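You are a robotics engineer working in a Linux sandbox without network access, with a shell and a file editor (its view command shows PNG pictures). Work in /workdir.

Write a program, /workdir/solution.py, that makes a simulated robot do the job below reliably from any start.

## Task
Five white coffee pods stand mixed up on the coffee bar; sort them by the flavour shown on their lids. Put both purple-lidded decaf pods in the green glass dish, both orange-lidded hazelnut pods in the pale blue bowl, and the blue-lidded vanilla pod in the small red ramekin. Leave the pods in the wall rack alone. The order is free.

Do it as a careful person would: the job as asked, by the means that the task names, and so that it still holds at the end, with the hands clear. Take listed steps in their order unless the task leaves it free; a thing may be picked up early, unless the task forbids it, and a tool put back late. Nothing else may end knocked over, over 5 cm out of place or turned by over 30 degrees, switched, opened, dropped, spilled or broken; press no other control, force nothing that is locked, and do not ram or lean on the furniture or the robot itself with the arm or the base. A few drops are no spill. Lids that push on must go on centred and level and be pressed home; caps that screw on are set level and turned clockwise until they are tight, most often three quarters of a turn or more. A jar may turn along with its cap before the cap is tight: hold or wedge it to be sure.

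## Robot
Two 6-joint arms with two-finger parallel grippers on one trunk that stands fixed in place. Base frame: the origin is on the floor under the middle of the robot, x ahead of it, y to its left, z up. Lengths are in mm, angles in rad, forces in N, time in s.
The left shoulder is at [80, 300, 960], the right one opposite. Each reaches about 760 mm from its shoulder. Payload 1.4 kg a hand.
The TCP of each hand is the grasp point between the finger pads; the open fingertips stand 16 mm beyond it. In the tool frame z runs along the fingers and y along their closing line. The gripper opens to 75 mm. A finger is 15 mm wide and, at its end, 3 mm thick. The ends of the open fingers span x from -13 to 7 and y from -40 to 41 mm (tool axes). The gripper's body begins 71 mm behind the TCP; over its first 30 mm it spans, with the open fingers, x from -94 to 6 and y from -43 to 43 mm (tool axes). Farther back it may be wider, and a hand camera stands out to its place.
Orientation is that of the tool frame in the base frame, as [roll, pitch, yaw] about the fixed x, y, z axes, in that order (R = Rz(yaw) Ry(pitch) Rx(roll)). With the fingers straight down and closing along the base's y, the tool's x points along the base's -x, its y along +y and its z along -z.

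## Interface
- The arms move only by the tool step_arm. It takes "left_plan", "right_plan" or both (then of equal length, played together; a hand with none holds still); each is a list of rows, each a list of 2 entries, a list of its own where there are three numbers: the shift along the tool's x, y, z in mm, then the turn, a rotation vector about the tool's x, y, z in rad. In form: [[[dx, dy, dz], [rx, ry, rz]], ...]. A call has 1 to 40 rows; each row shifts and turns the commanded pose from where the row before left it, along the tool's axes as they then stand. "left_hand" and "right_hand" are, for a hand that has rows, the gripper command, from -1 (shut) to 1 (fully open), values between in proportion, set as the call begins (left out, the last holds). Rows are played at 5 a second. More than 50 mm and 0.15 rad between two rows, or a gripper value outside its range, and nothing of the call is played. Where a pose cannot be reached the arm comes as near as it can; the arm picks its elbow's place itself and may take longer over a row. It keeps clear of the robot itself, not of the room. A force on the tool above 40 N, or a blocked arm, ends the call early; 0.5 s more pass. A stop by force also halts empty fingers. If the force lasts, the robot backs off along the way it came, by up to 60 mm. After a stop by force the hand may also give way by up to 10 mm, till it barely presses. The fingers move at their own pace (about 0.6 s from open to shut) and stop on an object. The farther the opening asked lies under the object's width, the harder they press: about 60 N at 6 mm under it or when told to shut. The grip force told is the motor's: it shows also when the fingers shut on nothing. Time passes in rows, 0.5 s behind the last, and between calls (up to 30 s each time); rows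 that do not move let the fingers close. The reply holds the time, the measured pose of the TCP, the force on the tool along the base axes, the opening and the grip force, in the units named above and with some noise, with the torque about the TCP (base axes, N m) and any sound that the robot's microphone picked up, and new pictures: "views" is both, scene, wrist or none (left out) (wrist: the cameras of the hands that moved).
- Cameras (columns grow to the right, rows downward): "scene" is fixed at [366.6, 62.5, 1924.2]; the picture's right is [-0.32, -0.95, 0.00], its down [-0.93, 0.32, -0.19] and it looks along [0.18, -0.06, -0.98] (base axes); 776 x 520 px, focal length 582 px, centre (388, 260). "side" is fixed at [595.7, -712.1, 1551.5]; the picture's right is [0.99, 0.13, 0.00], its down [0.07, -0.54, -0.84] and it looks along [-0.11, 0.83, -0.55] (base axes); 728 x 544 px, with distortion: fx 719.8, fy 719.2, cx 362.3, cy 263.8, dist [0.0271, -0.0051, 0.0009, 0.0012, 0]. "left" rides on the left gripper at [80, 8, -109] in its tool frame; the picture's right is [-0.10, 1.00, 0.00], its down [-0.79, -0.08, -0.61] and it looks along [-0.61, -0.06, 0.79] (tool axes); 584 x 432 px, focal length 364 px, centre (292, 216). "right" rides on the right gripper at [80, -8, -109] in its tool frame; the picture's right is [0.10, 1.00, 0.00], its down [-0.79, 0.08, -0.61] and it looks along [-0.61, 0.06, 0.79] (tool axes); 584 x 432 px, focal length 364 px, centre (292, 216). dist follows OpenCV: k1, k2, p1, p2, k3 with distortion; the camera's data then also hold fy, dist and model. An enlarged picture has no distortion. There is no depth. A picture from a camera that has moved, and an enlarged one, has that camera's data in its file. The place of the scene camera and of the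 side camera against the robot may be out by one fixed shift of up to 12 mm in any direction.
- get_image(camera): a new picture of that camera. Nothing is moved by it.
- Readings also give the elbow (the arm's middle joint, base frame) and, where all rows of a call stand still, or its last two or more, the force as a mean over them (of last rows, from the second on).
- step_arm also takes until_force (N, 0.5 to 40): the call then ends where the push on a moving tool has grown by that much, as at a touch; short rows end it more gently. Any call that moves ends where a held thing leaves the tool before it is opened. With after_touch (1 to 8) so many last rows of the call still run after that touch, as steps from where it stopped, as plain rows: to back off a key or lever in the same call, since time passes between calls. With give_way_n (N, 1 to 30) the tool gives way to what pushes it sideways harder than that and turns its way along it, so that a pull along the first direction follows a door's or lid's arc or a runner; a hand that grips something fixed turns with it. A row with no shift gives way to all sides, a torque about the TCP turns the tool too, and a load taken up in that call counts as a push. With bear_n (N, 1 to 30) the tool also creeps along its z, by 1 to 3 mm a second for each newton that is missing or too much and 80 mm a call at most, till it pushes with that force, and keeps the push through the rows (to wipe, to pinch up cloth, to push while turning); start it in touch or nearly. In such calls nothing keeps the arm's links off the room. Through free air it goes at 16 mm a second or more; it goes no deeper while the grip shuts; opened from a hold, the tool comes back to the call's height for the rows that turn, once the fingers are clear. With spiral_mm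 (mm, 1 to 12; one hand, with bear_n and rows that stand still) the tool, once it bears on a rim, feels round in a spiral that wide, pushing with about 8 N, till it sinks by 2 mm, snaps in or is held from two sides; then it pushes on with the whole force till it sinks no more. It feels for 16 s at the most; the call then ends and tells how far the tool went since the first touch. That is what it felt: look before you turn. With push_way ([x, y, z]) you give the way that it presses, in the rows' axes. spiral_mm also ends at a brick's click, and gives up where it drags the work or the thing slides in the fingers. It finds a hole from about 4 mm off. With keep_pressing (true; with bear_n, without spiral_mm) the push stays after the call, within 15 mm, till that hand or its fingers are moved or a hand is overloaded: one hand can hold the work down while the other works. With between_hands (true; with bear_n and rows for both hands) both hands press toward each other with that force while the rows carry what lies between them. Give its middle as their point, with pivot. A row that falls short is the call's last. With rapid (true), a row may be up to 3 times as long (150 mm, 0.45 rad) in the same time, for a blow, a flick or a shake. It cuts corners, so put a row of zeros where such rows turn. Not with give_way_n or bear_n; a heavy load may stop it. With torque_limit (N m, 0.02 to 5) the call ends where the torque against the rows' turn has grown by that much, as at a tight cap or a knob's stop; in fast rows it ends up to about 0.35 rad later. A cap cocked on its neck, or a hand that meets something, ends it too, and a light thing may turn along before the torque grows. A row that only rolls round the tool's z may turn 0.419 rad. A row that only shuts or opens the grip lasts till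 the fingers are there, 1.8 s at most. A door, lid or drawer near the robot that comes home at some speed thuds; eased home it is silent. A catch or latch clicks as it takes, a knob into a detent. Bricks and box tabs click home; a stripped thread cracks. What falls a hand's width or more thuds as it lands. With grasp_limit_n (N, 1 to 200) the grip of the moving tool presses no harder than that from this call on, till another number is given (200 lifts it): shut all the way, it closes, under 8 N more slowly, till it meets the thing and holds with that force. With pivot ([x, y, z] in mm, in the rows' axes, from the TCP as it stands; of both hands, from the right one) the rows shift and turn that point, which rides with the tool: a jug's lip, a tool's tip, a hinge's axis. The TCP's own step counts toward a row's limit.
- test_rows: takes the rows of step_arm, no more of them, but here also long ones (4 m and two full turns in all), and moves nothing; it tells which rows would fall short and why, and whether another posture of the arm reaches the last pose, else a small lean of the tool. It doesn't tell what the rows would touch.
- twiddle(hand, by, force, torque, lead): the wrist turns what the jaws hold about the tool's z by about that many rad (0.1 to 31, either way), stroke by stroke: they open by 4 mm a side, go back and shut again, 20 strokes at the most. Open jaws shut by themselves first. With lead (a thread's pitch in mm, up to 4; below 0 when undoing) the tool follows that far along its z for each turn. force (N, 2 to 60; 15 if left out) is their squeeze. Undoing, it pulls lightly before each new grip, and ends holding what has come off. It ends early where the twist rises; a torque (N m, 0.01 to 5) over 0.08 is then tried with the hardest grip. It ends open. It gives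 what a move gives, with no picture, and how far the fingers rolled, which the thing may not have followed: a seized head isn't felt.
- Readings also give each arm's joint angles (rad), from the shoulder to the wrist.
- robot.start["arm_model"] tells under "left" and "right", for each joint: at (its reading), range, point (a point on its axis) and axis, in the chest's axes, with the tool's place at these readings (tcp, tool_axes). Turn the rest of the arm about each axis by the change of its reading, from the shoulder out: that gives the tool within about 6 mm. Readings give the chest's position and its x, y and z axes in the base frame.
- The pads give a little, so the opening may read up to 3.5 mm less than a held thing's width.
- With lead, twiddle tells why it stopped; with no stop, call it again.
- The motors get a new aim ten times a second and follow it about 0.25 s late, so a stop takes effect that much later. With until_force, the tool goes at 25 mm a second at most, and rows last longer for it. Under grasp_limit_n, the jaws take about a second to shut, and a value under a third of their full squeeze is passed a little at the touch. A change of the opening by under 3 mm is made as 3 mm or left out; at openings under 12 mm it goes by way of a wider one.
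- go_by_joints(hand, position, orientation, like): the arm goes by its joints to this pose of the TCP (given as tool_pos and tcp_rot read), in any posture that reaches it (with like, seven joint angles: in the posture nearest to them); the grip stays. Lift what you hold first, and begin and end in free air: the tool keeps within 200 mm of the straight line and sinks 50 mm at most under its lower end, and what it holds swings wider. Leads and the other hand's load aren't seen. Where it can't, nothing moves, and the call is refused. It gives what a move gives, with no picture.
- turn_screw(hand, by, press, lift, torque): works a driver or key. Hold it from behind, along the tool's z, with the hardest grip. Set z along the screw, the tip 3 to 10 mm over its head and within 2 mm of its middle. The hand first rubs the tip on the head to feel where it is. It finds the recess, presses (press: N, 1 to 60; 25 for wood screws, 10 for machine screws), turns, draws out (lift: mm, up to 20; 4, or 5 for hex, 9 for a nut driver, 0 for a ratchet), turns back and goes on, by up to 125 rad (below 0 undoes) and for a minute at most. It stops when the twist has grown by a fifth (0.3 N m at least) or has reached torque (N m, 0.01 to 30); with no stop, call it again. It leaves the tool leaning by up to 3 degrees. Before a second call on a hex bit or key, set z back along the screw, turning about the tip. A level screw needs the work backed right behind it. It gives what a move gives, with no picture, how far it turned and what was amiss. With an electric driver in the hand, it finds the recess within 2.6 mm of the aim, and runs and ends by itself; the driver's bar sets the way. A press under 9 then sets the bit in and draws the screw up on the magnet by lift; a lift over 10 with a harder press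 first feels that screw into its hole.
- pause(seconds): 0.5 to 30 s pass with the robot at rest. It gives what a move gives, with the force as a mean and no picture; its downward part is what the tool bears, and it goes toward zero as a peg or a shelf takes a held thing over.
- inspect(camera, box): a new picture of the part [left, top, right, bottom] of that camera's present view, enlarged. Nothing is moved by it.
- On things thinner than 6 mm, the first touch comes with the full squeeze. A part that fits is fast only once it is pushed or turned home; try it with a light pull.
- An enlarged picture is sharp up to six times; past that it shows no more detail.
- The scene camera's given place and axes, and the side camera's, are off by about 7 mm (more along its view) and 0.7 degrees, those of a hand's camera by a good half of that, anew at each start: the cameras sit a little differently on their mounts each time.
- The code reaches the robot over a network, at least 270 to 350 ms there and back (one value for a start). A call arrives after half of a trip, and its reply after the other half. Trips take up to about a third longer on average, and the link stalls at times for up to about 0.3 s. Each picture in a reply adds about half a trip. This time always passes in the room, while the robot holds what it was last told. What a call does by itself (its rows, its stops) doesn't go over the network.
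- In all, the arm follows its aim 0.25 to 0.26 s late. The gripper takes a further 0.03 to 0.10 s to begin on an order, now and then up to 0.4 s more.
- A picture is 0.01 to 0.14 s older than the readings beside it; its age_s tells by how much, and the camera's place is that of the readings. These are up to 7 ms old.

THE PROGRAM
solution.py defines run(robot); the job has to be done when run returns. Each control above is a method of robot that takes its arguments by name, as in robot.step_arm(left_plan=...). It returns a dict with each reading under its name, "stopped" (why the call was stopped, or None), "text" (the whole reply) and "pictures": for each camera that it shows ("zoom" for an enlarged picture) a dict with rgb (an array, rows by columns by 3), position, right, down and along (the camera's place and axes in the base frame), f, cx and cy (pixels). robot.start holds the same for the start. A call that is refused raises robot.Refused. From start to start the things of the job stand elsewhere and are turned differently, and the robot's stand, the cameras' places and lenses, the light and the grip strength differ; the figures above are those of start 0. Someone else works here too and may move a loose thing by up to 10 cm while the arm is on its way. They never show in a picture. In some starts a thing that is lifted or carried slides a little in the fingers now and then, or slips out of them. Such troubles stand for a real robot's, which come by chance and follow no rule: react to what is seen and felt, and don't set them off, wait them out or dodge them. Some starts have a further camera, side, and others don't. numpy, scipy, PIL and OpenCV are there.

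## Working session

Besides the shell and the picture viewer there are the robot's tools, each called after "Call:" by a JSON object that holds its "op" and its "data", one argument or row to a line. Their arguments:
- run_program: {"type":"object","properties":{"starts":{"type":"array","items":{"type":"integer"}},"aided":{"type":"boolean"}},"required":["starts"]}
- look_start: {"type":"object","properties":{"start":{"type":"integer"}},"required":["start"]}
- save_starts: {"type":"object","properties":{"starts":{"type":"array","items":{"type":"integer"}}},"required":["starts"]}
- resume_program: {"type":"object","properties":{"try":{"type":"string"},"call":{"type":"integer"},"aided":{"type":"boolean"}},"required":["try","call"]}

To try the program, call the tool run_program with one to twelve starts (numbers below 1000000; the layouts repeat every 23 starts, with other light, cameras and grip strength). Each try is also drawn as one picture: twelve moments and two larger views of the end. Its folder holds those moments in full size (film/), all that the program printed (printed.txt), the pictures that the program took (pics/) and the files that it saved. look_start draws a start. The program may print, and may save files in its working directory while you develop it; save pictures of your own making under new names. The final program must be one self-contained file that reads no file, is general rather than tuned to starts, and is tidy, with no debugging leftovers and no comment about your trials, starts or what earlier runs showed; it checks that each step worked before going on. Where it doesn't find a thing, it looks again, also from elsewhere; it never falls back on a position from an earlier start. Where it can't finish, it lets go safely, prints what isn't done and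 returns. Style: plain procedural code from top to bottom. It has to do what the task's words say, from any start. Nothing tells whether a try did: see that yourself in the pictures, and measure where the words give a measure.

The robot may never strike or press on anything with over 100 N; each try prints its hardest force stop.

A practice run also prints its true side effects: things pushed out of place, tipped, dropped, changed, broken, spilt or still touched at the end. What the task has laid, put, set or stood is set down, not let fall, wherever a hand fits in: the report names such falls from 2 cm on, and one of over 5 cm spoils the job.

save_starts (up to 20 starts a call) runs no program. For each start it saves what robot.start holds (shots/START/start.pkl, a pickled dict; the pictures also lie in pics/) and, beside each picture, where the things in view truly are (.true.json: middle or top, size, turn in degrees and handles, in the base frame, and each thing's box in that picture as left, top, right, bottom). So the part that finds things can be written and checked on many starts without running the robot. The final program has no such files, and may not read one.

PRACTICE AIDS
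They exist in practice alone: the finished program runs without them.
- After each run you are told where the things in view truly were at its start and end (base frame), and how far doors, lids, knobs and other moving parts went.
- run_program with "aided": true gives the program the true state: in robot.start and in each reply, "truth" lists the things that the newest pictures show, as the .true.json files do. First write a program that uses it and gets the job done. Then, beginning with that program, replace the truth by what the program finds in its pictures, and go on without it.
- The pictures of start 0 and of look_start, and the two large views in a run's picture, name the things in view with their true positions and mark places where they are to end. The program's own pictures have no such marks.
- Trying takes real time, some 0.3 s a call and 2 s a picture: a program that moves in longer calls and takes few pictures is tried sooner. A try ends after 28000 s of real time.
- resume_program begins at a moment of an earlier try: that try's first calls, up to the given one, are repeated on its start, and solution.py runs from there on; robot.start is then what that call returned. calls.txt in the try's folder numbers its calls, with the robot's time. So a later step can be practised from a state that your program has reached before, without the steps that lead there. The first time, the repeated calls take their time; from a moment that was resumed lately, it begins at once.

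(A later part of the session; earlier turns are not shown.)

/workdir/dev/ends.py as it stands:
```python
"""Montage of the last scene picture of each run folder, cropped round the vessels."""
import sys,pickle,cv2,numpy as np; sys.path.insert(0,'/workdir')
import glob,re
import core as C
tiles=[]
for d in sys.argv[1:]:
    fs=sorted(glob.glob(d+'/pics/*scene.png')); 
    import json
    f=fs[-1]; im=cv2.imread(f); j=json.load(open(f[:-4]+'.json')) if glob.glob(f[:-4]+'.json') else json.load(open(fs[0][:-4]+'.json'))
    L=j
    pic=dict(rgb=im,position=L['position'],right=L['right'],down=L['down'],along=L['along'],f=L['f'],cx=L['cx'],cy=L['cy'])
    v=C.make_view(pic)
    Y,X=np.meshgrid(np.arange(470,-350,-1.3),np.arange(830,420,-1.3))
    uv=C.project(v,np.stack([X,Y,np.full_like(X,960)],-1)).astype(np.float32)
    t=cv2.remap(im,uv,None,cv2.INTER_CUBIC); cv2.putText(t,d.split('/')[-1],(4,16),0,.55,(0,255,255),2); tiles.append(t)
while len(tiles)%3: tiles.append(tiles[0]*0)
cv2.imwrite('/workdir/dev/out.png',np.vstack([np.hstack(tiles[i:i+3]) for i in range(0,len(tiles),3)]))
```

View /workdir/dev/ends018.png

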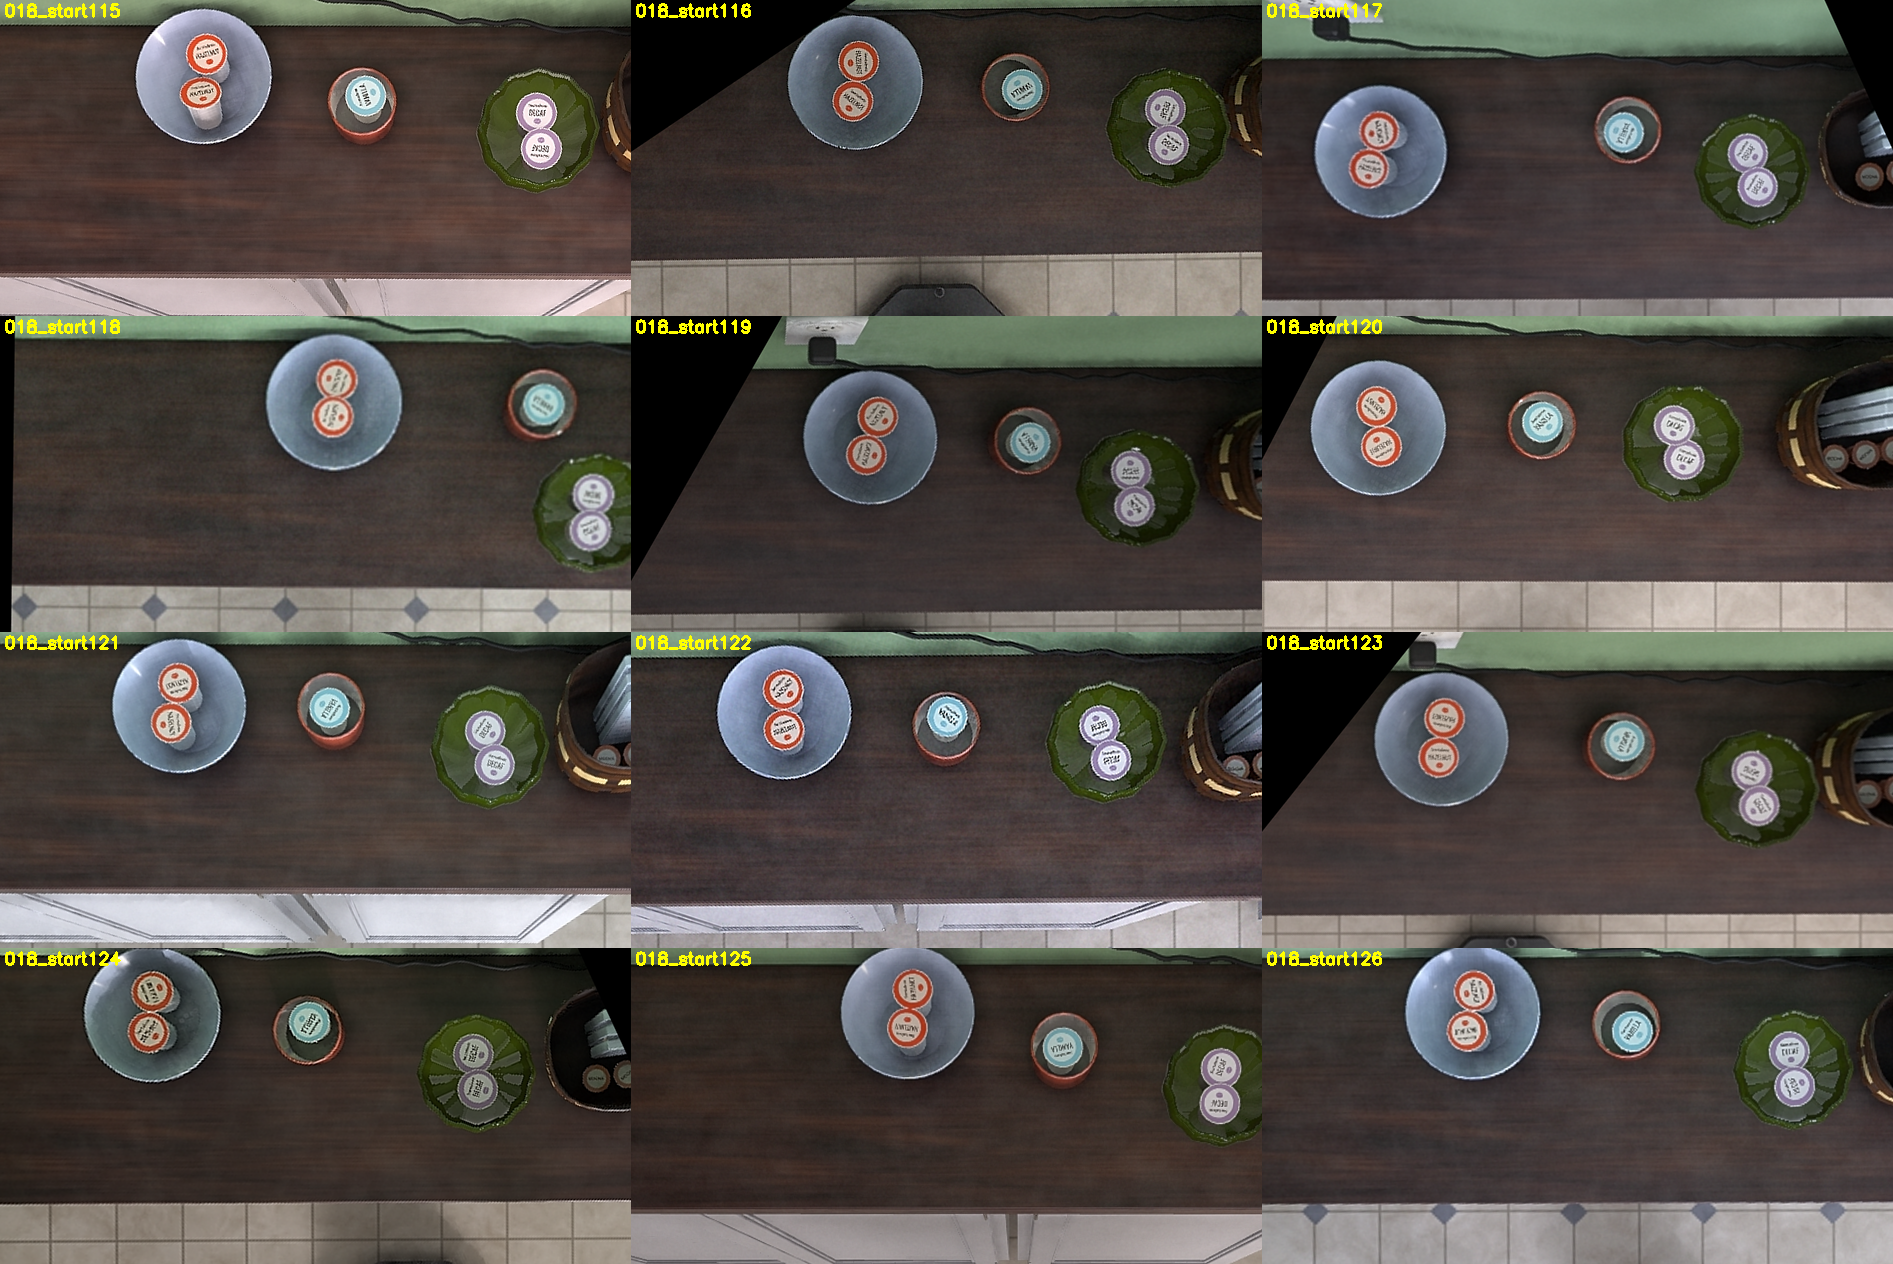

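Call:
{"op": "run_program", "data": {
  "starts": [127,128,129,130,131,132,133,134,135,136,137]
}}

```text
start 127: the program ran to its end; ended at 236 s after 88 calls; force stops 0; side effects: none; picture: runs/019_start127/film.png
truly, at the start (base frame, mm): coffee pod middle [577.0, 34.0, 947.0], turned 73.0 degrees; candy dish middle [660.0, -115.0, 958.0], turned -90.0 degrees; coffee pod middle [512.0, -93.0, 947.0], turned -83.0 degrees; coffee pod middle [523.0, 253.0, 947.0], turned 71.0 degrees; cereal bowl middle [731.0, 335.0, 950.0], turned -127.0 degrees; coffee pod middle [534.0, 342.0, 947.0], turned 68.0 degrees; coffee pod middle [638.0, 167.0, 947.0], turned 65.0 degrees; ramekin middle [680.0, 57.0, 948.0], turned 8.0 degrees; creamer cup middle [653.0, -269.0, 945.0], turned -90.0 degrees; creamer cup middle [659.0, -309.0, 945.0], turned -50.0 degrees; creamer cup middle [664.0, -347.0, 945.0], turned -10.0 degrees; sachet basket middle [690.0, -300.0, 1040.0], turned -82.0 degrees; tall mug middle [614.0, -470.0, 1024.0], turned -94.0 degrees; sweetener pack middle [692.0, -300.0, 998.0], turned -82.0 degrees; sweetener pack middle [709.0, -300.0, 1002.0], turned -82.0 degrees; sweetener pack middle [725.0, -300.0, 1006.0], turned -82.0 degrees
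truly, at the end (base frame, mm): coffee pod middle [641.0, -118.0, 955.0], turned 61.0 degrees; candy dish middle [660.0, -115.0, 958.0], turned -90.0 degrees; coffee pod middle [683.0, -111.0, 954.0], turned -84.0 degrees; coffee pod middle [758.0, 335.0, 960.0], turned 64.0 degrees; cereal bowl middle [731.0, 335.0, 950.0], turned -127.0 degrees; coffee pod middle [708.0, 335.0, 960.0], turned 70.0 degrees; coffee pod middle [678.0, 57.0, 952.0], turned 55.0 degrees; ramekin middle [680.0, 57.0, 948.0], turned 8.0 degrees; tall mug middle [614.0, -470.0, 1024.0], turned -94.0 degrees; cup size dial middle [561.0, -583.0, 955.0], turned to 0.0 degrees (shut 0.0, open 120.0); brewer lid middle [618.0, -490.0, 1228.0], turned to -0.0 degrees (shut 0.0, open 88.0); creamer cup middle [664.0, -347.0, 945.0], turned -10.0 degrees; creamer cup middle [659.0, -309.0, 945.0], turned -50.0 degrees; brewer water tank middle [665.0, -583.0, 1082.0], turned -90.0 degrees; creamer cup middle [653.0, -269.0, 945.0], turned -90.0 degrees
truly, parts that move: brewer lid turns from 0 (shut) to 88 (open) degrees: -0 at the start, -0 to -0 on the way, -0 at the end; cup size dial turns from 0 (shut) to 120 (open) degrees: 0 at the start, 0 to 0 on the way, 0 at the end
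All five pods are sorted.

start 128: the program ran to its end; ended at 240 s after 94 calls; force stops 0; side effects: none; picture: runs/019_start128/film.png
truly, at the start (base frame, mm): coffee pod middle [587.0, -90.0, 947.0], turned -83.0 degrees; candy dish middle [610.0, -215.0, 958.0], turned -90.0 degrees; coffee pod middle [463.0, -98.0, 947.0], turned -168.0 degrees; coffee pod middle [507.0, 176.0, 947.0], turned 124.0 degrees; cereal bowl middle [652.0, 226.0, 950.0], turned 100.0 degrees; coffee pod middle [465.0, 275.0, 947.0], turned 148.0 degrees; coffee pod middle [560.0, -14.0, 947.0], turned -6.0 degrees; ramekin middle [678.0, 5.0, 948.0], turned 81.0 degrees; creamer cup middle [603.0, -369.0, 945.0], turned -90.0 degrees; creamer cup middle [609.0, -409.0, 945.0], turned -50.0 degrees; sachet basket middle [640.0, -400.0, 1040.0], turned -82.0 degrees; sweetener pack middle [642.0, -400.0, 998.0], turned -82.0 degrees; sweetener pack middle [659.0, -400.0, 1002.0], turned -82.0 degrees; sweetener pack middle [675.0, -400.0, 1006.0], turned -82.0 degrees; mug cupboard right door middle [470.0, 335.0, 492.0], turned to 0.0 degrees (shut 0.0, open 105.0); left coffee cupboard door middle [470.0, -190.0, 492.0], turned to 0.0 degrees (shut 0.0, open 105.0)
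truly, at the end (base frame, mm): coffee pod middle [590.0, -218.0, 955.0], turned -89.0 degrees; candy dish middle [610.0, -215.0, 958.0], turned -90.0 degrees; coffee pod middle [633.0, -210.0, 954.0], turned 168.0 degrees; coffee pod middle [627.0, 226.0, 960.0], turned 125.0 degrees; cereal bowl middle [652.0, 226.0, 950.0], turned 100.0 degrees; coffee pod middle [677.0, 223.0, 960.0], turned 145.0 degrees; coffee pod middle [674.0, 1.0, 952.0], turned 1.0 degrees; ramekin middle [678.0, 5.0, 948.0], turned 81.0 degrees; tall mug middle [564.0, -570.0, 1024.0], turned -94.0 degrees; creamer cup middle [603.0, -369.0, 945.0], turned -90.0 degrees; creamer cup middle [609.0, -409.0, 945.0], turned -50.0 degrees; brewer lid middle [568.0, -590.0, 1228.0], turned to -0.0 degrees (shut 0.0, open 88.0); sweetener pack middle [642.0, -400.0, 998.0], turned -82.0 degrees; sachet basket middle [640.0, -400.0, 1040.0], turned -82.0 degrees; sweetener pack middle [659.0, -400.0, 1002.0], turned -82.0 degrees; sweetener pack middle [675.0, -400.0, 1006.0], turned -82.0 degrees
truly, parts that move: mug cupboard right door turns from 0 (shut) to 105 (open) degrees: 0 at the start, 0 to 0 on the way, 0 at the end; left coffee cupboard door turns from 0 (shut) to 105 (open) degrees: 0 at the start, 0 to 0 on the way, 0 at the end; brewer lid turns from 0 (shut) to 88 (open) degrees: -0 at the start, -0 to -0 on the way, -0 at the end
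All five pods are sorted.

start 129: the program ran to its end; ended at 236 s after 90 calls; force stops 0; side effects: none; picture: runs/019_start129/film.png
truly, at the start (base frame, mm): coffee pod middle [533.0, -74.0, 947.0], turned -96.0 degrees; candy dish middle [624.0, -194.0, 958.0], turned -174.0 degrees; coffee pod middle [469.0, -185.0, 947.0], turned -161.0 degrees; coffee pod middle [471.0, 14.0, 947.0], turned -96.0 degrees; cereal bowl middle [673.0, 177.0, 950.0], turned -4.0 degrees; coffee pod middle [483.0, 211.0, 947.0], turned -158.0 degrees; coffee pod middle [491.0, 128.0, 947.0], turned 59.0 degrees; ramekin middle [672.0, -3.0, 948.0], turned 71.0 degrees; creamer cup middle [603.0, -369.0, 945.0], turned -90.0 degrees; creamer cup middle [609.0, -409.0, 945.0], turned -50.0 degrees; creamer cup middle [614.0, -447.0, 945.0], turned -10.0 degrees; sachet basket middle [640.0, -400.0, 1040.0], turned -82.0 degrees; sweetener pack middle [642.0, -400.0, 998.0], turned -82.0 degrees; sweetener pack middle [659.0, -400.0, 1002.0], turned -82.0 degrees; sweetener pack middle [675.0, -400.0, 1006.0], turned -82.0 degrees; mug cupboard right door middle [470.0, 335.0, 492.0], turned to 0.0 degrees (shut 0.0, open 105.0)
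truly, at the end (base frame, mm): coffee pod middle [607.0, -204.0, 955.0], turned -101.0 degrees; candy dish middle [624.0, -194.0, 958.0], turned -174.0 degrees; coffee pod middle [645.0, -182.0, 954.0], turned -173.0 degrees; coffee pod middle [648.0, 181.0, 960.0], turned -70.0 degrees; cereal bowl middle [673.0, 177.0, 950.0], turned -4.0 degrees; coffee pod middle [697.0, 172.0, 960.0], turned -158.0 degrees; coffee pod middle [670.0, 0.0, 952.0], turned 57.0 degrees; ramekin middle [672.0, -3.0, 948.0], turned 71.0 degrees; tall mug middle [564.0, -570.0, 1024.0], turned -94.0 degrees; creamer cup middle [603.0, -369.0, 945.0], turned -90.0 degrees; creamer cup middle [609.0, -409.0, 945.0], turned -50.0 degrees; creamer cup middle [614.0, -447.0, 945.0], turned -10.0 degrees; sweetener pack middle [642.0, -400.0, 998.0], turned -82.0 degrees; sachet basket middle [640.0, -400.0, 1040.0], turned -82.0 degrees; sweetener pack middle [659.0, -400.0, 1002.0], turned -82.0 degrees; sweetener pack middle [675.0, -400.0, 1006.0], turned -82.0 degrees
truly, parts that move: mug cupboard right door turns from 0 (shut) to 105 (open) degrees: 0 at the start, 0 to 0 on the way, 0 at the end; left coffee cupboard door turns from 0 (shut) to 105 (open) degrees: 0 at the start, 0 to 0 on the way, 0 at the end; brew key slides from 0 (shut) to 2 (open) mm: -0 at the start, -0 to -0 on the way, -0 at the end; brewer lid turns from 0 (shut) to 88 (open) degrees: -0 at the start, -0 to -0 on the way, -0 at the end; cup size dial turns from 0 (shut) to 120 (open) degrees: 0 at the start, 0 to 0 on the way, 0 at the end
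All five pods are sorted.

start 130: the program ran to its end; ended at 232 s after 86 calls; force stops 0; side effects: none; picture: runs/019_start130/film.png
truly, at the start (base frame, mm): coffee pod middle [610.0, -48.0, 947.0], turned 161.0 degrees; candy dish middle [610.0, -165.0, 958.0], turned -90.0 degrees; coffee pod middle [475.0, -100.0, 947.0], turned 148.0 degrees; coffee pod middle [485.0, 159.0, 947.0], turned -75.0 degrees; cereal bowl middle [647.0, 229.0, 950.0], turned 24.0 degrees; coffee pod middle [485.0, 283.0, 947.0], turned 75.0 degrees; coffee pod middle [484.0, -15.0, 947.0], turned 104.0 degrees; ramekin middle [668.0, 46.0, 948.0], turned 6.0 degrees; creamer cup middle [603.0, -319.0, 945.0], turned -90.0 degrees; creamer cup middle [609.0, -359.0, 945.0], turned -50.0 degrees; creamer cup middle [614.0, -397.0, 945.0], turned -10.0 degrees; sachet basket middle [640.0, -350.0, 1040.0], turned -82.0 degrees; sweetener pack middle [642.0, -350.0, 998.0], turned -82.0 degrees; tall mug middle [564.0, -520.0, 1024.0], turned -94.0 degrees; sweetener pack middle [659.0, -350.0, 1002.0], turned -82.0 degrees; sweetener pack middle [675.0, -350.0, 1006.0], turned -82.0 degrees
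truly, at the end (base frame, mm): coffee pod middle [590.0, -171.0, 955.0], turned 152.0 degrees; candy dish middle [610.0, -165.0, 958.0], turned -90.0 degrees; coffee pod middle [633.0, -159.0, 954.0], turned 146.0 degrees; coffee pod middle [626.0, 239.0, 960.0], turned -68.0 degrees; cereal bowl middle [647.0, 229.0, 950.0], turned 24.0 degrees; coffee pod middle [671.0, 217.0, 960.0], turned 70.0 degrees; coffee pod middle [670.0, 34.0, 952.0], turned 133.0 degrees; ramekin middle [668.0, 45.0, 948.0], turned 6.0 degrees; brew key middle [504.0, -503.0, 1159.0], slid to -0.0 (shut 0.0, open 2.0); tall mug middle [564.0, -520.0, 1024.0], turned -94.0 degrees; cup size dial middle [511.0, -633.0, 955.0], turned to 0.0 degrees (shut 0.0, open 120.0); brewer lid middle [568.0, -540.0, 1228.0], turned to -0.0 degrees (shut 0.0, open 88.0); creamer cup middle [609.0, -359.0, 945.0], turned -50.0 degrees; creamer cup middle [614.0, -397.0, 945.0], turned -10.0 degrees; creamer cup middle [603.0, -319.0, 945.0], turned -90.0 degrees; sweetener pack middle [642.0, -350.0, 998.0], turned -82.0 degrees
truly, parts that move: brewer lid turns from 0 (shut) to 88 (open) degrees: -0 at the start, -0 to -0 on the way, -0 at the end; cup size dial turns from 0 (shut) to 120 (open) degrees: 0 at the start, 0 to 0 on the way, 0 at the end; brew key slides from 0 (shut) to 2 (open) mm: -0 at the start, -0 to -0 on the way, -0 at the end
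All five pods are sorted.

start 131: the program ran to its end; ended at 223 s after 87 calls; force stops 0; side effects: none; picture: runs/019_start131/film.png
truly, at the start (base frame, mm): coffee pod middle [481.0, -100.0, 947.0], turned 127.0 degrees; candy dish middle [610.0, -215.0, 958.0], turned -90.0 degrees; coffee pod middle [482.0, -223.0, 947.0], turned 144.0 degrees; coffee pod middle [509.0, 147.0, 947.0], turned -108.0 degrees; cereal bowl middle [686.0, 159.0, 950.0], turned 82.0 degrees; coffee pod middle [554.0, 314.0, 947.0], turned -88.0 degrees; coffee pod middle [509.0, 49.0, 947.0], turned -29.0 degrees; ramekin middle [680.0, -53.0, 948.0], turned -99.0 degrees; creamer cup middle [603.0, -369.0, 945.0], turned -90.0 degrees; creamer cup middle [609.0, -409.0, 945.0], turned -50.0 degrees; creamer cup middle [614.0, -447.0, 945.0], turned -10.0 degrees; sachet basket middle [640.0, -400.0, 1040.0], turned -82.0 degrees; sweetener pack middle [642.0, -400.0, 998.0], turned -82.0 degrees; sweetener pack middle [659.0, -400.0, 1002.0], turned -82.0 degrees; sweetener pack middle [675.0, -400.0, 1006.0], turned -82.0 degrees; tall mug middle [564.0, -570.0, 1024.0], turned -94.0 degrees
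truly, at the end (base frame, mm): coffee pod middle [590.0, -221.0, 955.0], turned 113.0 degrees; candy dish middle [610.0, -215.0, 958.0], turned -90.0 degrees; coffee pod middle [633.0, -211.0, 954.0], turned 147.0 degrees; coffee pod middle [709.0, 154.0, 960.0], turned -97.0 degrees; cereal bowl middle [686.0, 159.0, 950.0], turned 82.0 degrees; coffee pod middle [655.0, 164.0, 964.0], turned -102.0 degrees; coffee pod middle [678.0, -52.0, 952.0], turned -42.0 degrees; ramekin middle [680.0, -53.0, 948.0], turned -99.0 degrees; tall mug middle [564.0, -570.0, 1024.0], turned -94.0 degrees; creamer cup middle [603.0, -369.0, 945.0], turned -90.0 degrees; creamer cup middle [609.0, -409.0, 945.0], turned -50.0 degrees; creamer cup middle [614.0, -447.0, 945.0], turned -10.0 degrees; brewer lid middle [568.0, -590.0, 1228.0], turned to -0.0 degrees (shut 0.0, open 88.0); sweetener pack middle [642.0, -400.0, 998.0], turned -82.0 degrees; sachet basket middle [640.0, -400.0, 1040.0], turned -82.0 degrees; sweetener pack middle [659.0, -400.0, 1002.0], turned -82.0 degrees
truly, parts that move: brewer lid turns from 0 (shut) to 88 (open) degrees: -0 at the start, -0 to -0 on the way, -0 at the end
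All five pods are sorted.

start 132: the program ran to its end; ended at 227 s after 85 calls; force stops 0; side effects: none; picture: runs/019_start132/film.png
truly, at the start (base frame, mm): coffee pod middle [542.0, -114.0, 947.0], turned -20.0 degrees; candy dish middle [610.0, -265.0, 958.0], turned -90.0 degrees; coffee pod middle [468.0, -272.0, 947.0], turned 74.0 degrees; coffee pod middle [560.0, -19.0, 947.0], turned 52.0 degrees; cereal bowl middle [660.0, 110.0, 950.0], turned -90.0 degrees; coffee pod middle [636.0, 241.0, 947.0], turned 28.0 degrees; coffee pod middle [464.0, -107.0, 947.0], turned -14.0 degrees; ramekin middle [653.0, -79.0, 948.0], turned 3.0 degrees; creamer cup middle [603.0, -419.0, 945.0], turned -90.0 degrees; creamer cup middle [609.0, -459.0, 945.0], turned -50.0 degrees; creamer cup middle [614.0, -497.0, 945.0], turned -10.0 degrees; sachet basket middle [640.0, -450.0, 1040.0], turned -82.0 degrees; sweetener pack middle [642.0, -450.0, 998.0], turned -82.0 degrees; sweetener pack middle [659.0, -450.0, 1002.0], turned -82.0 degrees; sweetener pack middle [675.0, -450.0, 1006.0], turned -82.0 degrees; left coffee cupboard door middle [470.0, -240.0, 492.0], turned to 0.0 degrees (shut 0.0, open 105.0)
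truly, at the end (base frame, mm): coffee pod middle [589.0, -267.0, 955.0], turned -39.0 degrees; candy dish middle [610.0, -265.0, 958.0], turned -90.0 degrees; coffee pod middle [633.0, -261.0, 954.0], turned 76.0 degrees; coffee pod middle [684.0, 99.0, 960.0], turned 68.0 degrees; cereal bowl middle [660.0, 110.0, 950.0], turned -90.0 degrees; coffee pod middle [641.0, 124.0, 960.0], turned 33.0 degrees; coffee pod middle [657.0, -77.0, 952.0], turned -20.0 degrees; ramekin middle [653.0, -79.0, 948.0], turned 3.0 degrees; creamer cup middle [603.0, -419.0, 945.0], turned -90.0 degrees; tall mug middle [564.0, -620.0, 1024.0], turned -94.0 degrees; creamer cup middle [609.0, -459.0, 945.0], turned -50.0 degrees; creamer cup middle [614.0, -497.0, 945.0], turned -10.0 degrees; sweetener pack middle [642.0, -450.0, 998.0], turned -82.0 degrees; sachet basket middle [640.0, -450.0, 1040.0], turned -82.0 degrees; sweetener pack middle [659.0, -450.0, 1002.0], turned -82.0 degrees; cup size dial middle [511.0, -733.0, 955.0], turned to 0.0 degrees (shut 0.0, open 120.0)
truly, parts that move: left coffee cupboard door turns from 0 (shut) to 105 (open) degrees: 0 at the start, 0 to 0 on the way, 0 at the end; cup size dial turns from 0 (shut) to 120 (open) degrees: 0 at the start, 0 to 0 on the way, 0 at the end
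All five pods are sorted.

start 133: the program ran to its end; ended at 239 s after 91 calls; force stops 0; side effects: none; picture: runs/019_start133/film.png
truly, at the start (base frame, mm): coffee pod middle [591.0, -12.0, 947.0], turned 146.0 degrees; candy dish middle [610.0, -215.0, 958.0], turned -90.0 degrees; coffee pod middle [475.0, -190.0, 947.0], turned -31.0 degrees; coffee pod middle [489.0, 114.0, 947.0], turned 172.0 degrees; cereal bowl middle [677.0, 196.0, 950.0], turned 110.0 degrees; coffee pod middle [508.0, 305.0, 947.0], turned -71.0 degrees; coffee pod middle [501.0, -8.0, 947.0], turned 122.0 degrees; ramekin middle [680.0, -30.0, 948.0], turned -90.0 degrees; creamer cup middle [603.0, -369.0, 945.0], turned -90.0 degrees; creamer cup middle [609.0, -409.0, 945.0], turned -50.0 degrees; creamer cup middle [614.0, -447.0, 945.0], turned -10.0 degrees; sachet basket middle [640.0, -400.0, 1040.0], turned -82.0 degrees; sweetener pack middle [642.0, -400.0, 998.0], turned -82.0 degrees; sweetener pack middle [659.0, -400.0, 1002.0], turned -82.0 degrees; sweetener pack middle [675.0, -400.0, 1006.0], turned -82.0 degrees; tall mug middle [564.0, -570.0, 1024.0], turned -94.0 degrees
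truly, at the end (base frame, mm): coffee pod middle [590.0, -214.0, 955.0], turned 135.0 degrees; candy dish middle [610.0, -215.0, 958.0], turned -90.0 degrees; coffee pod middle [633.0, -210.0, 954.0], turned -45.0 degrees; coffee pod middle [653.0, 187.0, 960.0], turned -164.0 degrees; cereal bowl middle [677.0, 196.0, 950.0], turned 110.0 degrees; coffee pod middle [703.0, 194.0, 960.0], turned -82.0 degrees; coffee pod middle [674.0, -26.0, 952.0], turned 113.0 degrees; ramekin middle [679.0, -29.0, 948.0], turned -91.0 degrees; brew key middle [504.0, -553.0, 1159.0], slid to -0.0 (shut 0.0, open 2.0); tall mug middle [564.0, -570.0, 1024.0], turned -94.0 degrees; creamer cup middle [603.0, -369.0, 945.0], turned -90.0 degrees; creamer cup middle [609.0, -409.0, 945.0], turned -50.0 degrees; creamer cup middle [614.0, -447.0, 945.0], turned -10.0 degrees; cup size dial middle [511.0, -683.0, 955.0], turned to 0.0 degrees (shut 0.0, open 120.0); brewer lid middle [568.0, -590.0, 1228.0], turned to -0.0 degrees (shut 0.0, open 88.0); sweetener pack middle [642.0, -400.0, 998.0], turned -82.0 degrees
truly, parts that move: brewer lid turns from 0 (shut) to 88 (open) degrees: -0 at the start, -0 to -0 on the way, -0 at the end; brew key slides from 0 (shut) to 2 (open) mm: -0 at the start, -0 to -0 on the way, -0 at the end; cup size dial turns from 0 (shut) to 120 (open) degrees: 0 at the start, 0 to 0 on the way, 0 at the end
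All five pods are sorted.

start 134: the program ran to its end; ended at 231 s after 90 calls; force stops 0; side effects: none; picture: runs/019_start134/film.png
truly, at the start (base frame, mm): coffee pod middle [570.0, -30.0, 947.0], turned -90.0 degrees; candy dish middle [610.0, -165.0, 958.0], turned -90.0 degrees; coffee pod middle [476.0, -72.0, 947.0], turned 7.0 degrees; coffee pod middle [488.0, 292.0, 947.0], turned 94.0 degrees; cereal bowl middle [669.0, 334.0, 950.0], turned 102.0 degrees; coffee pod middle [518.0, 406.0, 947.0], turned 55.0 degrees; coffee pod middle [522.0, 59.0, 947.0], turned 64.0 degrees; ramekin middle [668.0, -8.0, 948.0], turned 2.0 degrees; creamer cup middle [603.0, -319.0, 945.0], turned -90.0 degrees; creamer cup middle [609.0, -359.0, 945.0], turned -50.0 degrees; creamer cup middle [614.0, -397.0, 945.0], turned -10.0 degrees; sachet basket middle [640.0, -350.0, 1040.0], turned -82.0 degrees; sweetener pack middle [642.0, -350.0, 998.0], turned -82.0 degrees; tall mug middle [564.0, -520.0, 1024.0], turned -94.0 degrees; sweetener pack middle [659.0, -350.0, 1002.0], turned -82.0 degrees; sweetener pack middle [675.0, -350.0, 1006.0], turned -82.0 degrees
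truly, at the end (base frame, mm): coffee pod middle [591.0, -172.0, 955.0], turned -105.0 degrees; candy dish middle [610.0, -165.0, 958.0], turned -90.0 degrees; coffee pod middle [632.0, -158.0, 954.0], turned 1.0 degrees; coffee pod middle [694.0, 336.0, 960.0], turned 97.0 degrees; cereal bowl middle [669.0, 334.0, 950.0], turned 102.0 degrees; coffee pod middle [645.0, 331.0, 960.0], turned 53.0 degrees; coffee pod middle [670.0, -5.0, 952.0], turned 43.0 degrees; ramekin middle [668.0, -8.0, 948.0], turned 2.0 degrees; brew key middle [504.0, -503.0, 1159.0], slid to -0.0 (shut 0.0, open 2.0); tall mug middle [564.0, -520.0, 1024.0], turned -94.0 degrees; cup size dial middle [511.0, -633.0, 955.0], turned to 0.0 degrees (shut 0.0, open 120.0); brewer lid middle [568.0, -540.0, 1228.0], turned to -0.0 degrees (shut 0.0, open 88.0); creamer cup middle [609.0, -359.0, 945.0], turned -50.0 degrees; creamer cup middle [614.0, -397.0, 945.0], turned -10.0 degrees; creamer cup middle [603.0, -319.0, 945.0], turned -90.0 degrees; sweetener pack middle [642.0, -350.0, 998.0], turned -82.0 degrees
truly, parts that move: brew key slides from 0 (shut) to 2 (open) mm: -0 at the start, -0 to -0 on the way, -0 at the end; brewer lid turns from 0 (shut) to 88 (open) degrees: -0 at the start, -0 to -0 on the way, -0 at the end; cup size dial turns from 0 (shut) to 120 (open) degrees: 0 at the start, 0 to 0 on the way, 0 at the end
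All five pods are sorted.

start 135: the program ran to its end; ended at 242 s after 87 calls; force stops 0; side effects: none; picture: runs/019_start135/film.png
truly, at the start (base frame, mm): coffee pod middle [490.0, -16.0, 947.0], turned -176.0 degrees; candy dish middle [531.0, -150.0, 958.0], turned -89.0 degrees; coffee pod middle [572.0, -25.0, 947.0], turned -22.0 degrees; coffee pod middle [473.0, 185.0, 947.0], turned -45.0 degrees; cereal bowl middle [687.0, 227.0, 950.0], turned 111.0 degrees; coffee pod middle [552.0, 415.0, 947.0], turned -180.0 degrees; coffee pod middle [500.0, 80.0, 947.0], turned -126.0 degrees; ramekin middle [672.0, -7.0, 948.0], turned -2.0 degrees; creamer cup middle [603.0, -319.0, 945.0], turned -90.0 degrees; creamer cup middle [609.0, -359.0, 945.0], turned -50.0 degrees; creamer cup middle [614.0, -397.0, 945.0], turned -10.0 degrees; sachet basket middle [640.0, -350.0, 1040.0], turned -82.0 degrees; sweetener pack middle [642.0, -350.0, 998.0], turned -82.0 degrees; tall mug middle [564.0, -520.0, 1024.0], turned -94.0 degrees; sweetener pack middle [659.0, -350.0, 1002.0], turned -82.0 degrees; sweetener pack middle [675.0, -350.0, 1006.0], turned -82.0 degrees
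truly, at the end (base frame, mm): coffee pod middle [552.0, -140.0, 954.0], turned 172.0 degrees; candy dish middle [531.0, -150.0, 958.0], turned -89.0 degrees; coffee pod middle [510.0, -157.0, 955.0], turned 6.0 degrees; coffee pod middle [713.0, 220.0, 960.0], turned -41.0 degrees; cereal bowl middle [687.0, 227.0, 950.0], turned 112.0 degrees; coffee pod middle [664.0, 236.0, 960.0], turned 168.0 degrees; coffee pod middle [663.0, -6.0, 952.0], turned -116.0 degrees; ramekin middle [672.0, -7.0, 948.0], turned -2.0 degrees; brew key middle [504.0, -503.0, 1159.0], slid to -0.0 (shut 0.0, open 2.0); tall mug middle [564.0, -520.0, 1024.0], turned -94.0 degrees; cup size dial middle [511.0, -633.0, 955.0], turned to 0.0 degrees (shut 0.0, open 120.0); brewer lid middle [568.0, -540.0, 1228.0], turned to -0.0 degrees (shut 0.0, open 88.0); creamer cup middle [609.0, -359.0, 945.0], turned -50.0 degrees; creamer cup middle [614.0, -397.0, 945.0], turned -10.0 degrees; creamer cup middle [603.0, -319.0, 945.0], turned -90.0 degrees; sweetener pack middle [642.0, -350.0, 998.0], turned -82.0 degrees
truly, parts that move: brew key slides from 0 (shut) to 2 (open) mm: -0 at the start, -0 to -0 on the way, -0 at the end; brewer lid turns from 0 (shut) to 88 (open) degrees: -0 at the start, -0 to -0 on the way, -0 at the end; cup size dial turns from 0 (shut) to 120 (open) degrees: 0 at the start, 0 to 0 on the way, 0 at the end
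All five pods are sorted.

start 136: the program ran to its end; ended at 235 s after 87 calls; force stops 0; side effects: none; picture: runs/019_start136/film.png
truly, at the start (base frame, mm): coffee pod middle [591.0, -100.0, 947.0], turned 79.0 degrees; candy dish middle [629.0, -238.0, 958.0], turned -175.0 degrees; coffee pod middle [468.0, -152.0, 947.0], turned 31.0 degrees; coffee pod middle [466.0, 54.0, 947.0], turned 12.0 degrees; cereal bowl middle [660.0, 110.0, 950.0], turned -90.0 degrees; coffee pod middle [549.0, 232.0, 947.0], turned -8.0 degrees; coffee pod middle [498.0, -58.0, 947.0], turned -144.0 degrees; ramekin middle [680.0, -80.0, 948.0], turned -90.0 degrees; creamer cup middle [603.0, -419.0, 945.0], turned -90.0 degrees; creamer cup middle [609.0, -459.0, 945.0], turned -50.0 degrees; creamer cup middle [614.0, -497.0, 945.0], turned -10.0 degrees; sachet basket middle [640.0, -450.0, 1040.0], turned -82.0 degrees; sweetener pack middle [642.0, -450.0, 998.0], turned -82.0 degrees; sweetener pack middle [659.0, -450.0, 1002.0], turned -82.0 degrees; sweetener pack middle [675.0, -450.0, 1006.0], turned -82.0 degrees; mug cupboard right door middle [470.0, 285.0, 492.0], turned to 0.0 degrees (shut 0.0, open 105.0)
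truly, at the end (base frame, mm): coffee pod middle [610.0, -244.0, 955.0], turned 65.0 degrees; candy dish middle [629.0, -238.0, 958.0], turned -175.0 degrees; coffee pod middle [652.0, -235.0, 954.0], turned 31.0 degrees; coffee pod middle [681.0, 99.0, 960.0], turned 26.0 degrees; cereal bowl middle [660.0, 110.0, 950.0], turned -90.0 degrees; coffee pod middle [639.0, 124.0, 960.0], turned -2.0 degrees; coffee pod middle [678.0, -80.0, 952.0], turned -135.0 degrees; ramekin middle [680.0, -80.0, 948.0], turned -90.0 degrees; creamer cup middle [603.0, -419.0, 945.0], turned -90.0 degrees; tall mug middle [564.0, -620.0, 1024.0], turned -94.0 degrees; creamer cup middle [609.0, -459.0, 945.0], turned -50.0 degrees; creamer cup middle [614.0, -497.0, 945.0], turned -10.0 degrees; sweetener pack middle [642.0, -450.0, 998.0], turned -82.0 degrees; sachet basket middle [640.0, -450.0, 1040.0], turned -82.0 degrees; sweetener pack middle [659.0, -450.0, 1002.0], turned -82.0 degrees; cup size dial middle [511.0, -733.0, 955.0], turned to 0.0 degrees (shut 0.0, open 120.0)
truly, parts that move: mug cupboard right door turns from 0 (shut) to 105 (open) degrees: 0 at the start, 0 to 0 on the way, 0 at the end; left coffee cupboard door turns from 0 (shut) to 105 (open) degrees: 0 at the start, 0 to 0 on the way, 0 at the end; brewer lid turns from 0 (shut) to 88 (open) degrees: -0 at the start, -0 to -0 on the way, -0 at the end; cup size dial turns from 0 (shut) to 120 (open) degrees: 0 at the start, 0 to 0 on the way, 0 at the end
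All five pods are sorted.

start 137: the program ran to its end; ended at 234 s after 88 calls; force stops 0; side effects: none; picture: runs/019_start137/film.png
truly, at the start (base frame, mm): coffee pod middle [635.0, -35.0, 947.0], turned 119.0 degrees; candy dish middle [660.0, -165.0, 958.0], turned -90.0 degrees; coffee pod middle [545.0, -25.0, 947.0], turned 67.0 degrees; coffee pod middle [522.0, 116.0, 947.0], turned 110.0 degrees; cereal bowl middle [697.0, 264.0, 950.0], turned 15.0 degrees; coffee pod middle [552.0, 202.0, 947.0], turned -78.0 degrees; coffee pod middle [629.0, 68.0, 947.0], turned 62.0 degrees; ramekin middle [730.0, 20.0, 948.0], turned -90.0 degrees; creamer cup middle [653.0, -319.0, 945.0], turned -90.0 degrees; creamer cup middle [659.0, -359.0, 945.0], turned -50.0 degrees; creamer cup middle [664.0, -397.0, 945.0], turned -10.0 degrees; sachet basket middle [690.0, -350.0, 1040.0], turned -82.0 degrees; sweetener pack middle [692.0, -350.0, 998.0], turned -82.0 degrees; sweetener pack middle [709.0, -350.0, 1002.0], turned -82.0 degrees; tall mug middle [614.0, -520.0, 1024.0], turned -94.0 degrees; sweetener pack middle [725.0, -350.0, 1006.0], turned -82.0 degrees
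truly, at the end (base frame, mm): coffee pod middle [640.0, -167.0, 955.0], turned 127.0 degrees; candy dish middle [660.0, -165.0, 958.0], turned -91.0 degrees; coffee pod middle [684.0, -163.0, 954.0], turned 53.0 degrees; coffee pod middle [722.0, 262.0, 960.0], turned 126.0 degrees; cereal bowl middle [697.0, 264.0, 950.0], turned 15.0 degrees; coffee pod middle [671.0, 266.0, 960.0], turned -87.0 degrees; coffee pod middle [728.0, 16.0, 952.0], turned 36.0 degrees; ramekin middle [730.0, 20.0, 948.0], turned -90.0 degrees; brew key middle [554.0, -503.0, 1159.0], slid to -0.0 (shut 0.0, open 2.0); tall mug middle [614.0, -520.0, 1024.0], turned -94.0 degrees; cup size dial middle [561.0, -633.0, 955.0], turned to 0.0 degrees (shut 0.0, open 120.0); brewer lid middle [618.0, -540.0, 1228.0], turned to -0.0 degrees (shut 0.0, open 88.0); creamer cup middle [659.0, -359.0, 945.0], turned -50.0 degrees; creamer cup middle [664.0, -397.0, 945.0], turned -10.0 degrees; creamer cup middle [653.0, -319.0, 945.0], turned -90.0 degrees
truly, parts that move: brew key slides from 0 (shut) to 2 (open) mm: -0 at the start, -0 to -0 on the way, -0 at the end; cup size dial turns from 0 (shut) to 120 (open) degrees: 0 at the start, 0 to 0 on the way, 0 at the end; brewer lid turns from 0 (shut) to 88 (open) degrees: -0 at the start, -0 to -0 on the way, -0 at the end
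All five pods are sorted.
```

```bash
cd /workdir && md5sum solution.py && ls -d runs/019* && python3 dev/ends.py runs/019* && cp dev/out.png dev/ends019.png && echo ok
```

```text
619e1a5a7f57643ad60e449c25c91993  solution.py
runs/019_start127
runs/019_start128
runs/019_start129
runs/019_start130
runs/019_start131
runs/019_start132
runs/019_start133
runs/019_start134
runs/019_start135
runs/019_start136
runs/019_start137
ok
```

View /workdir/dev/ends019.png

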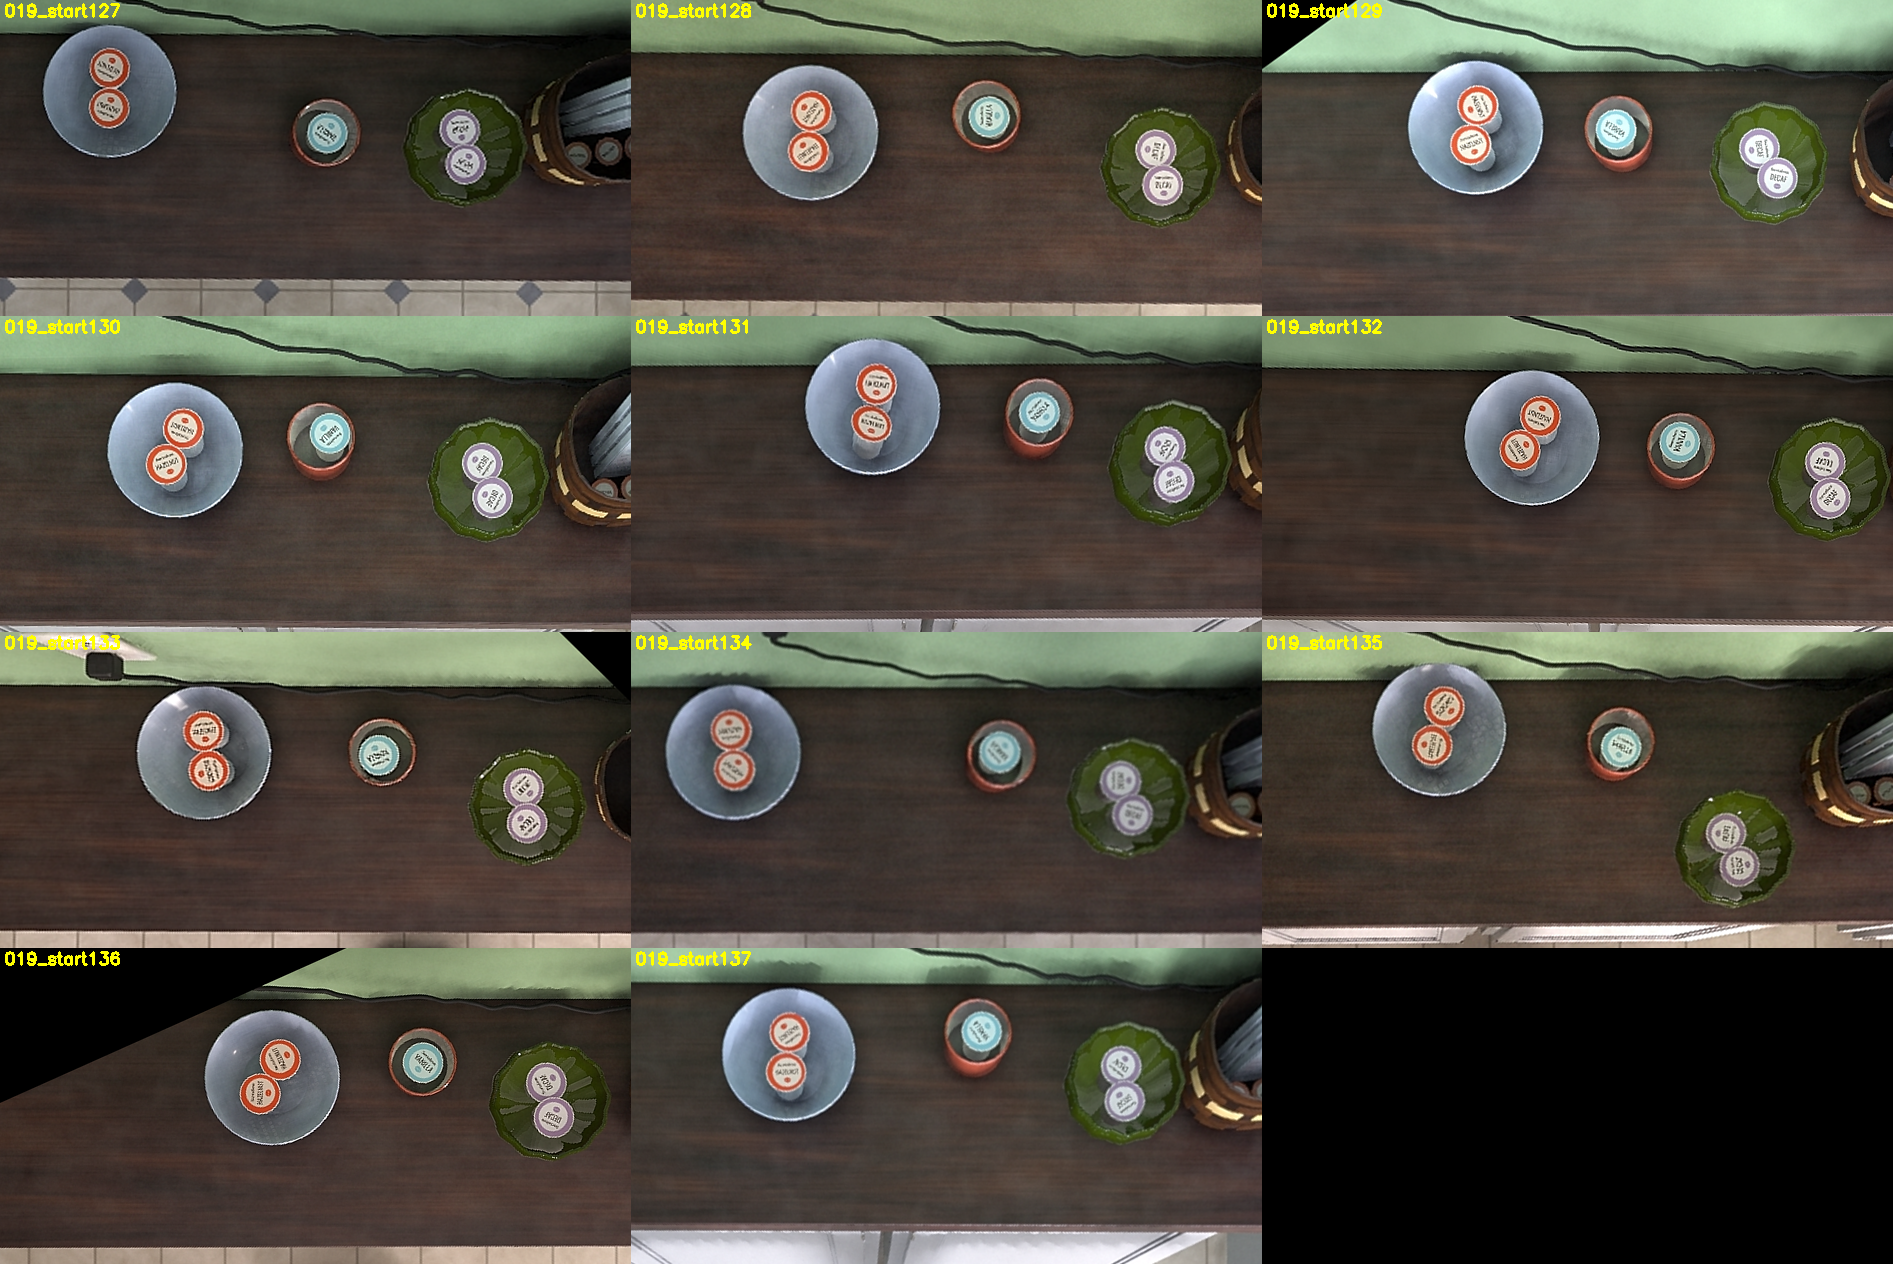

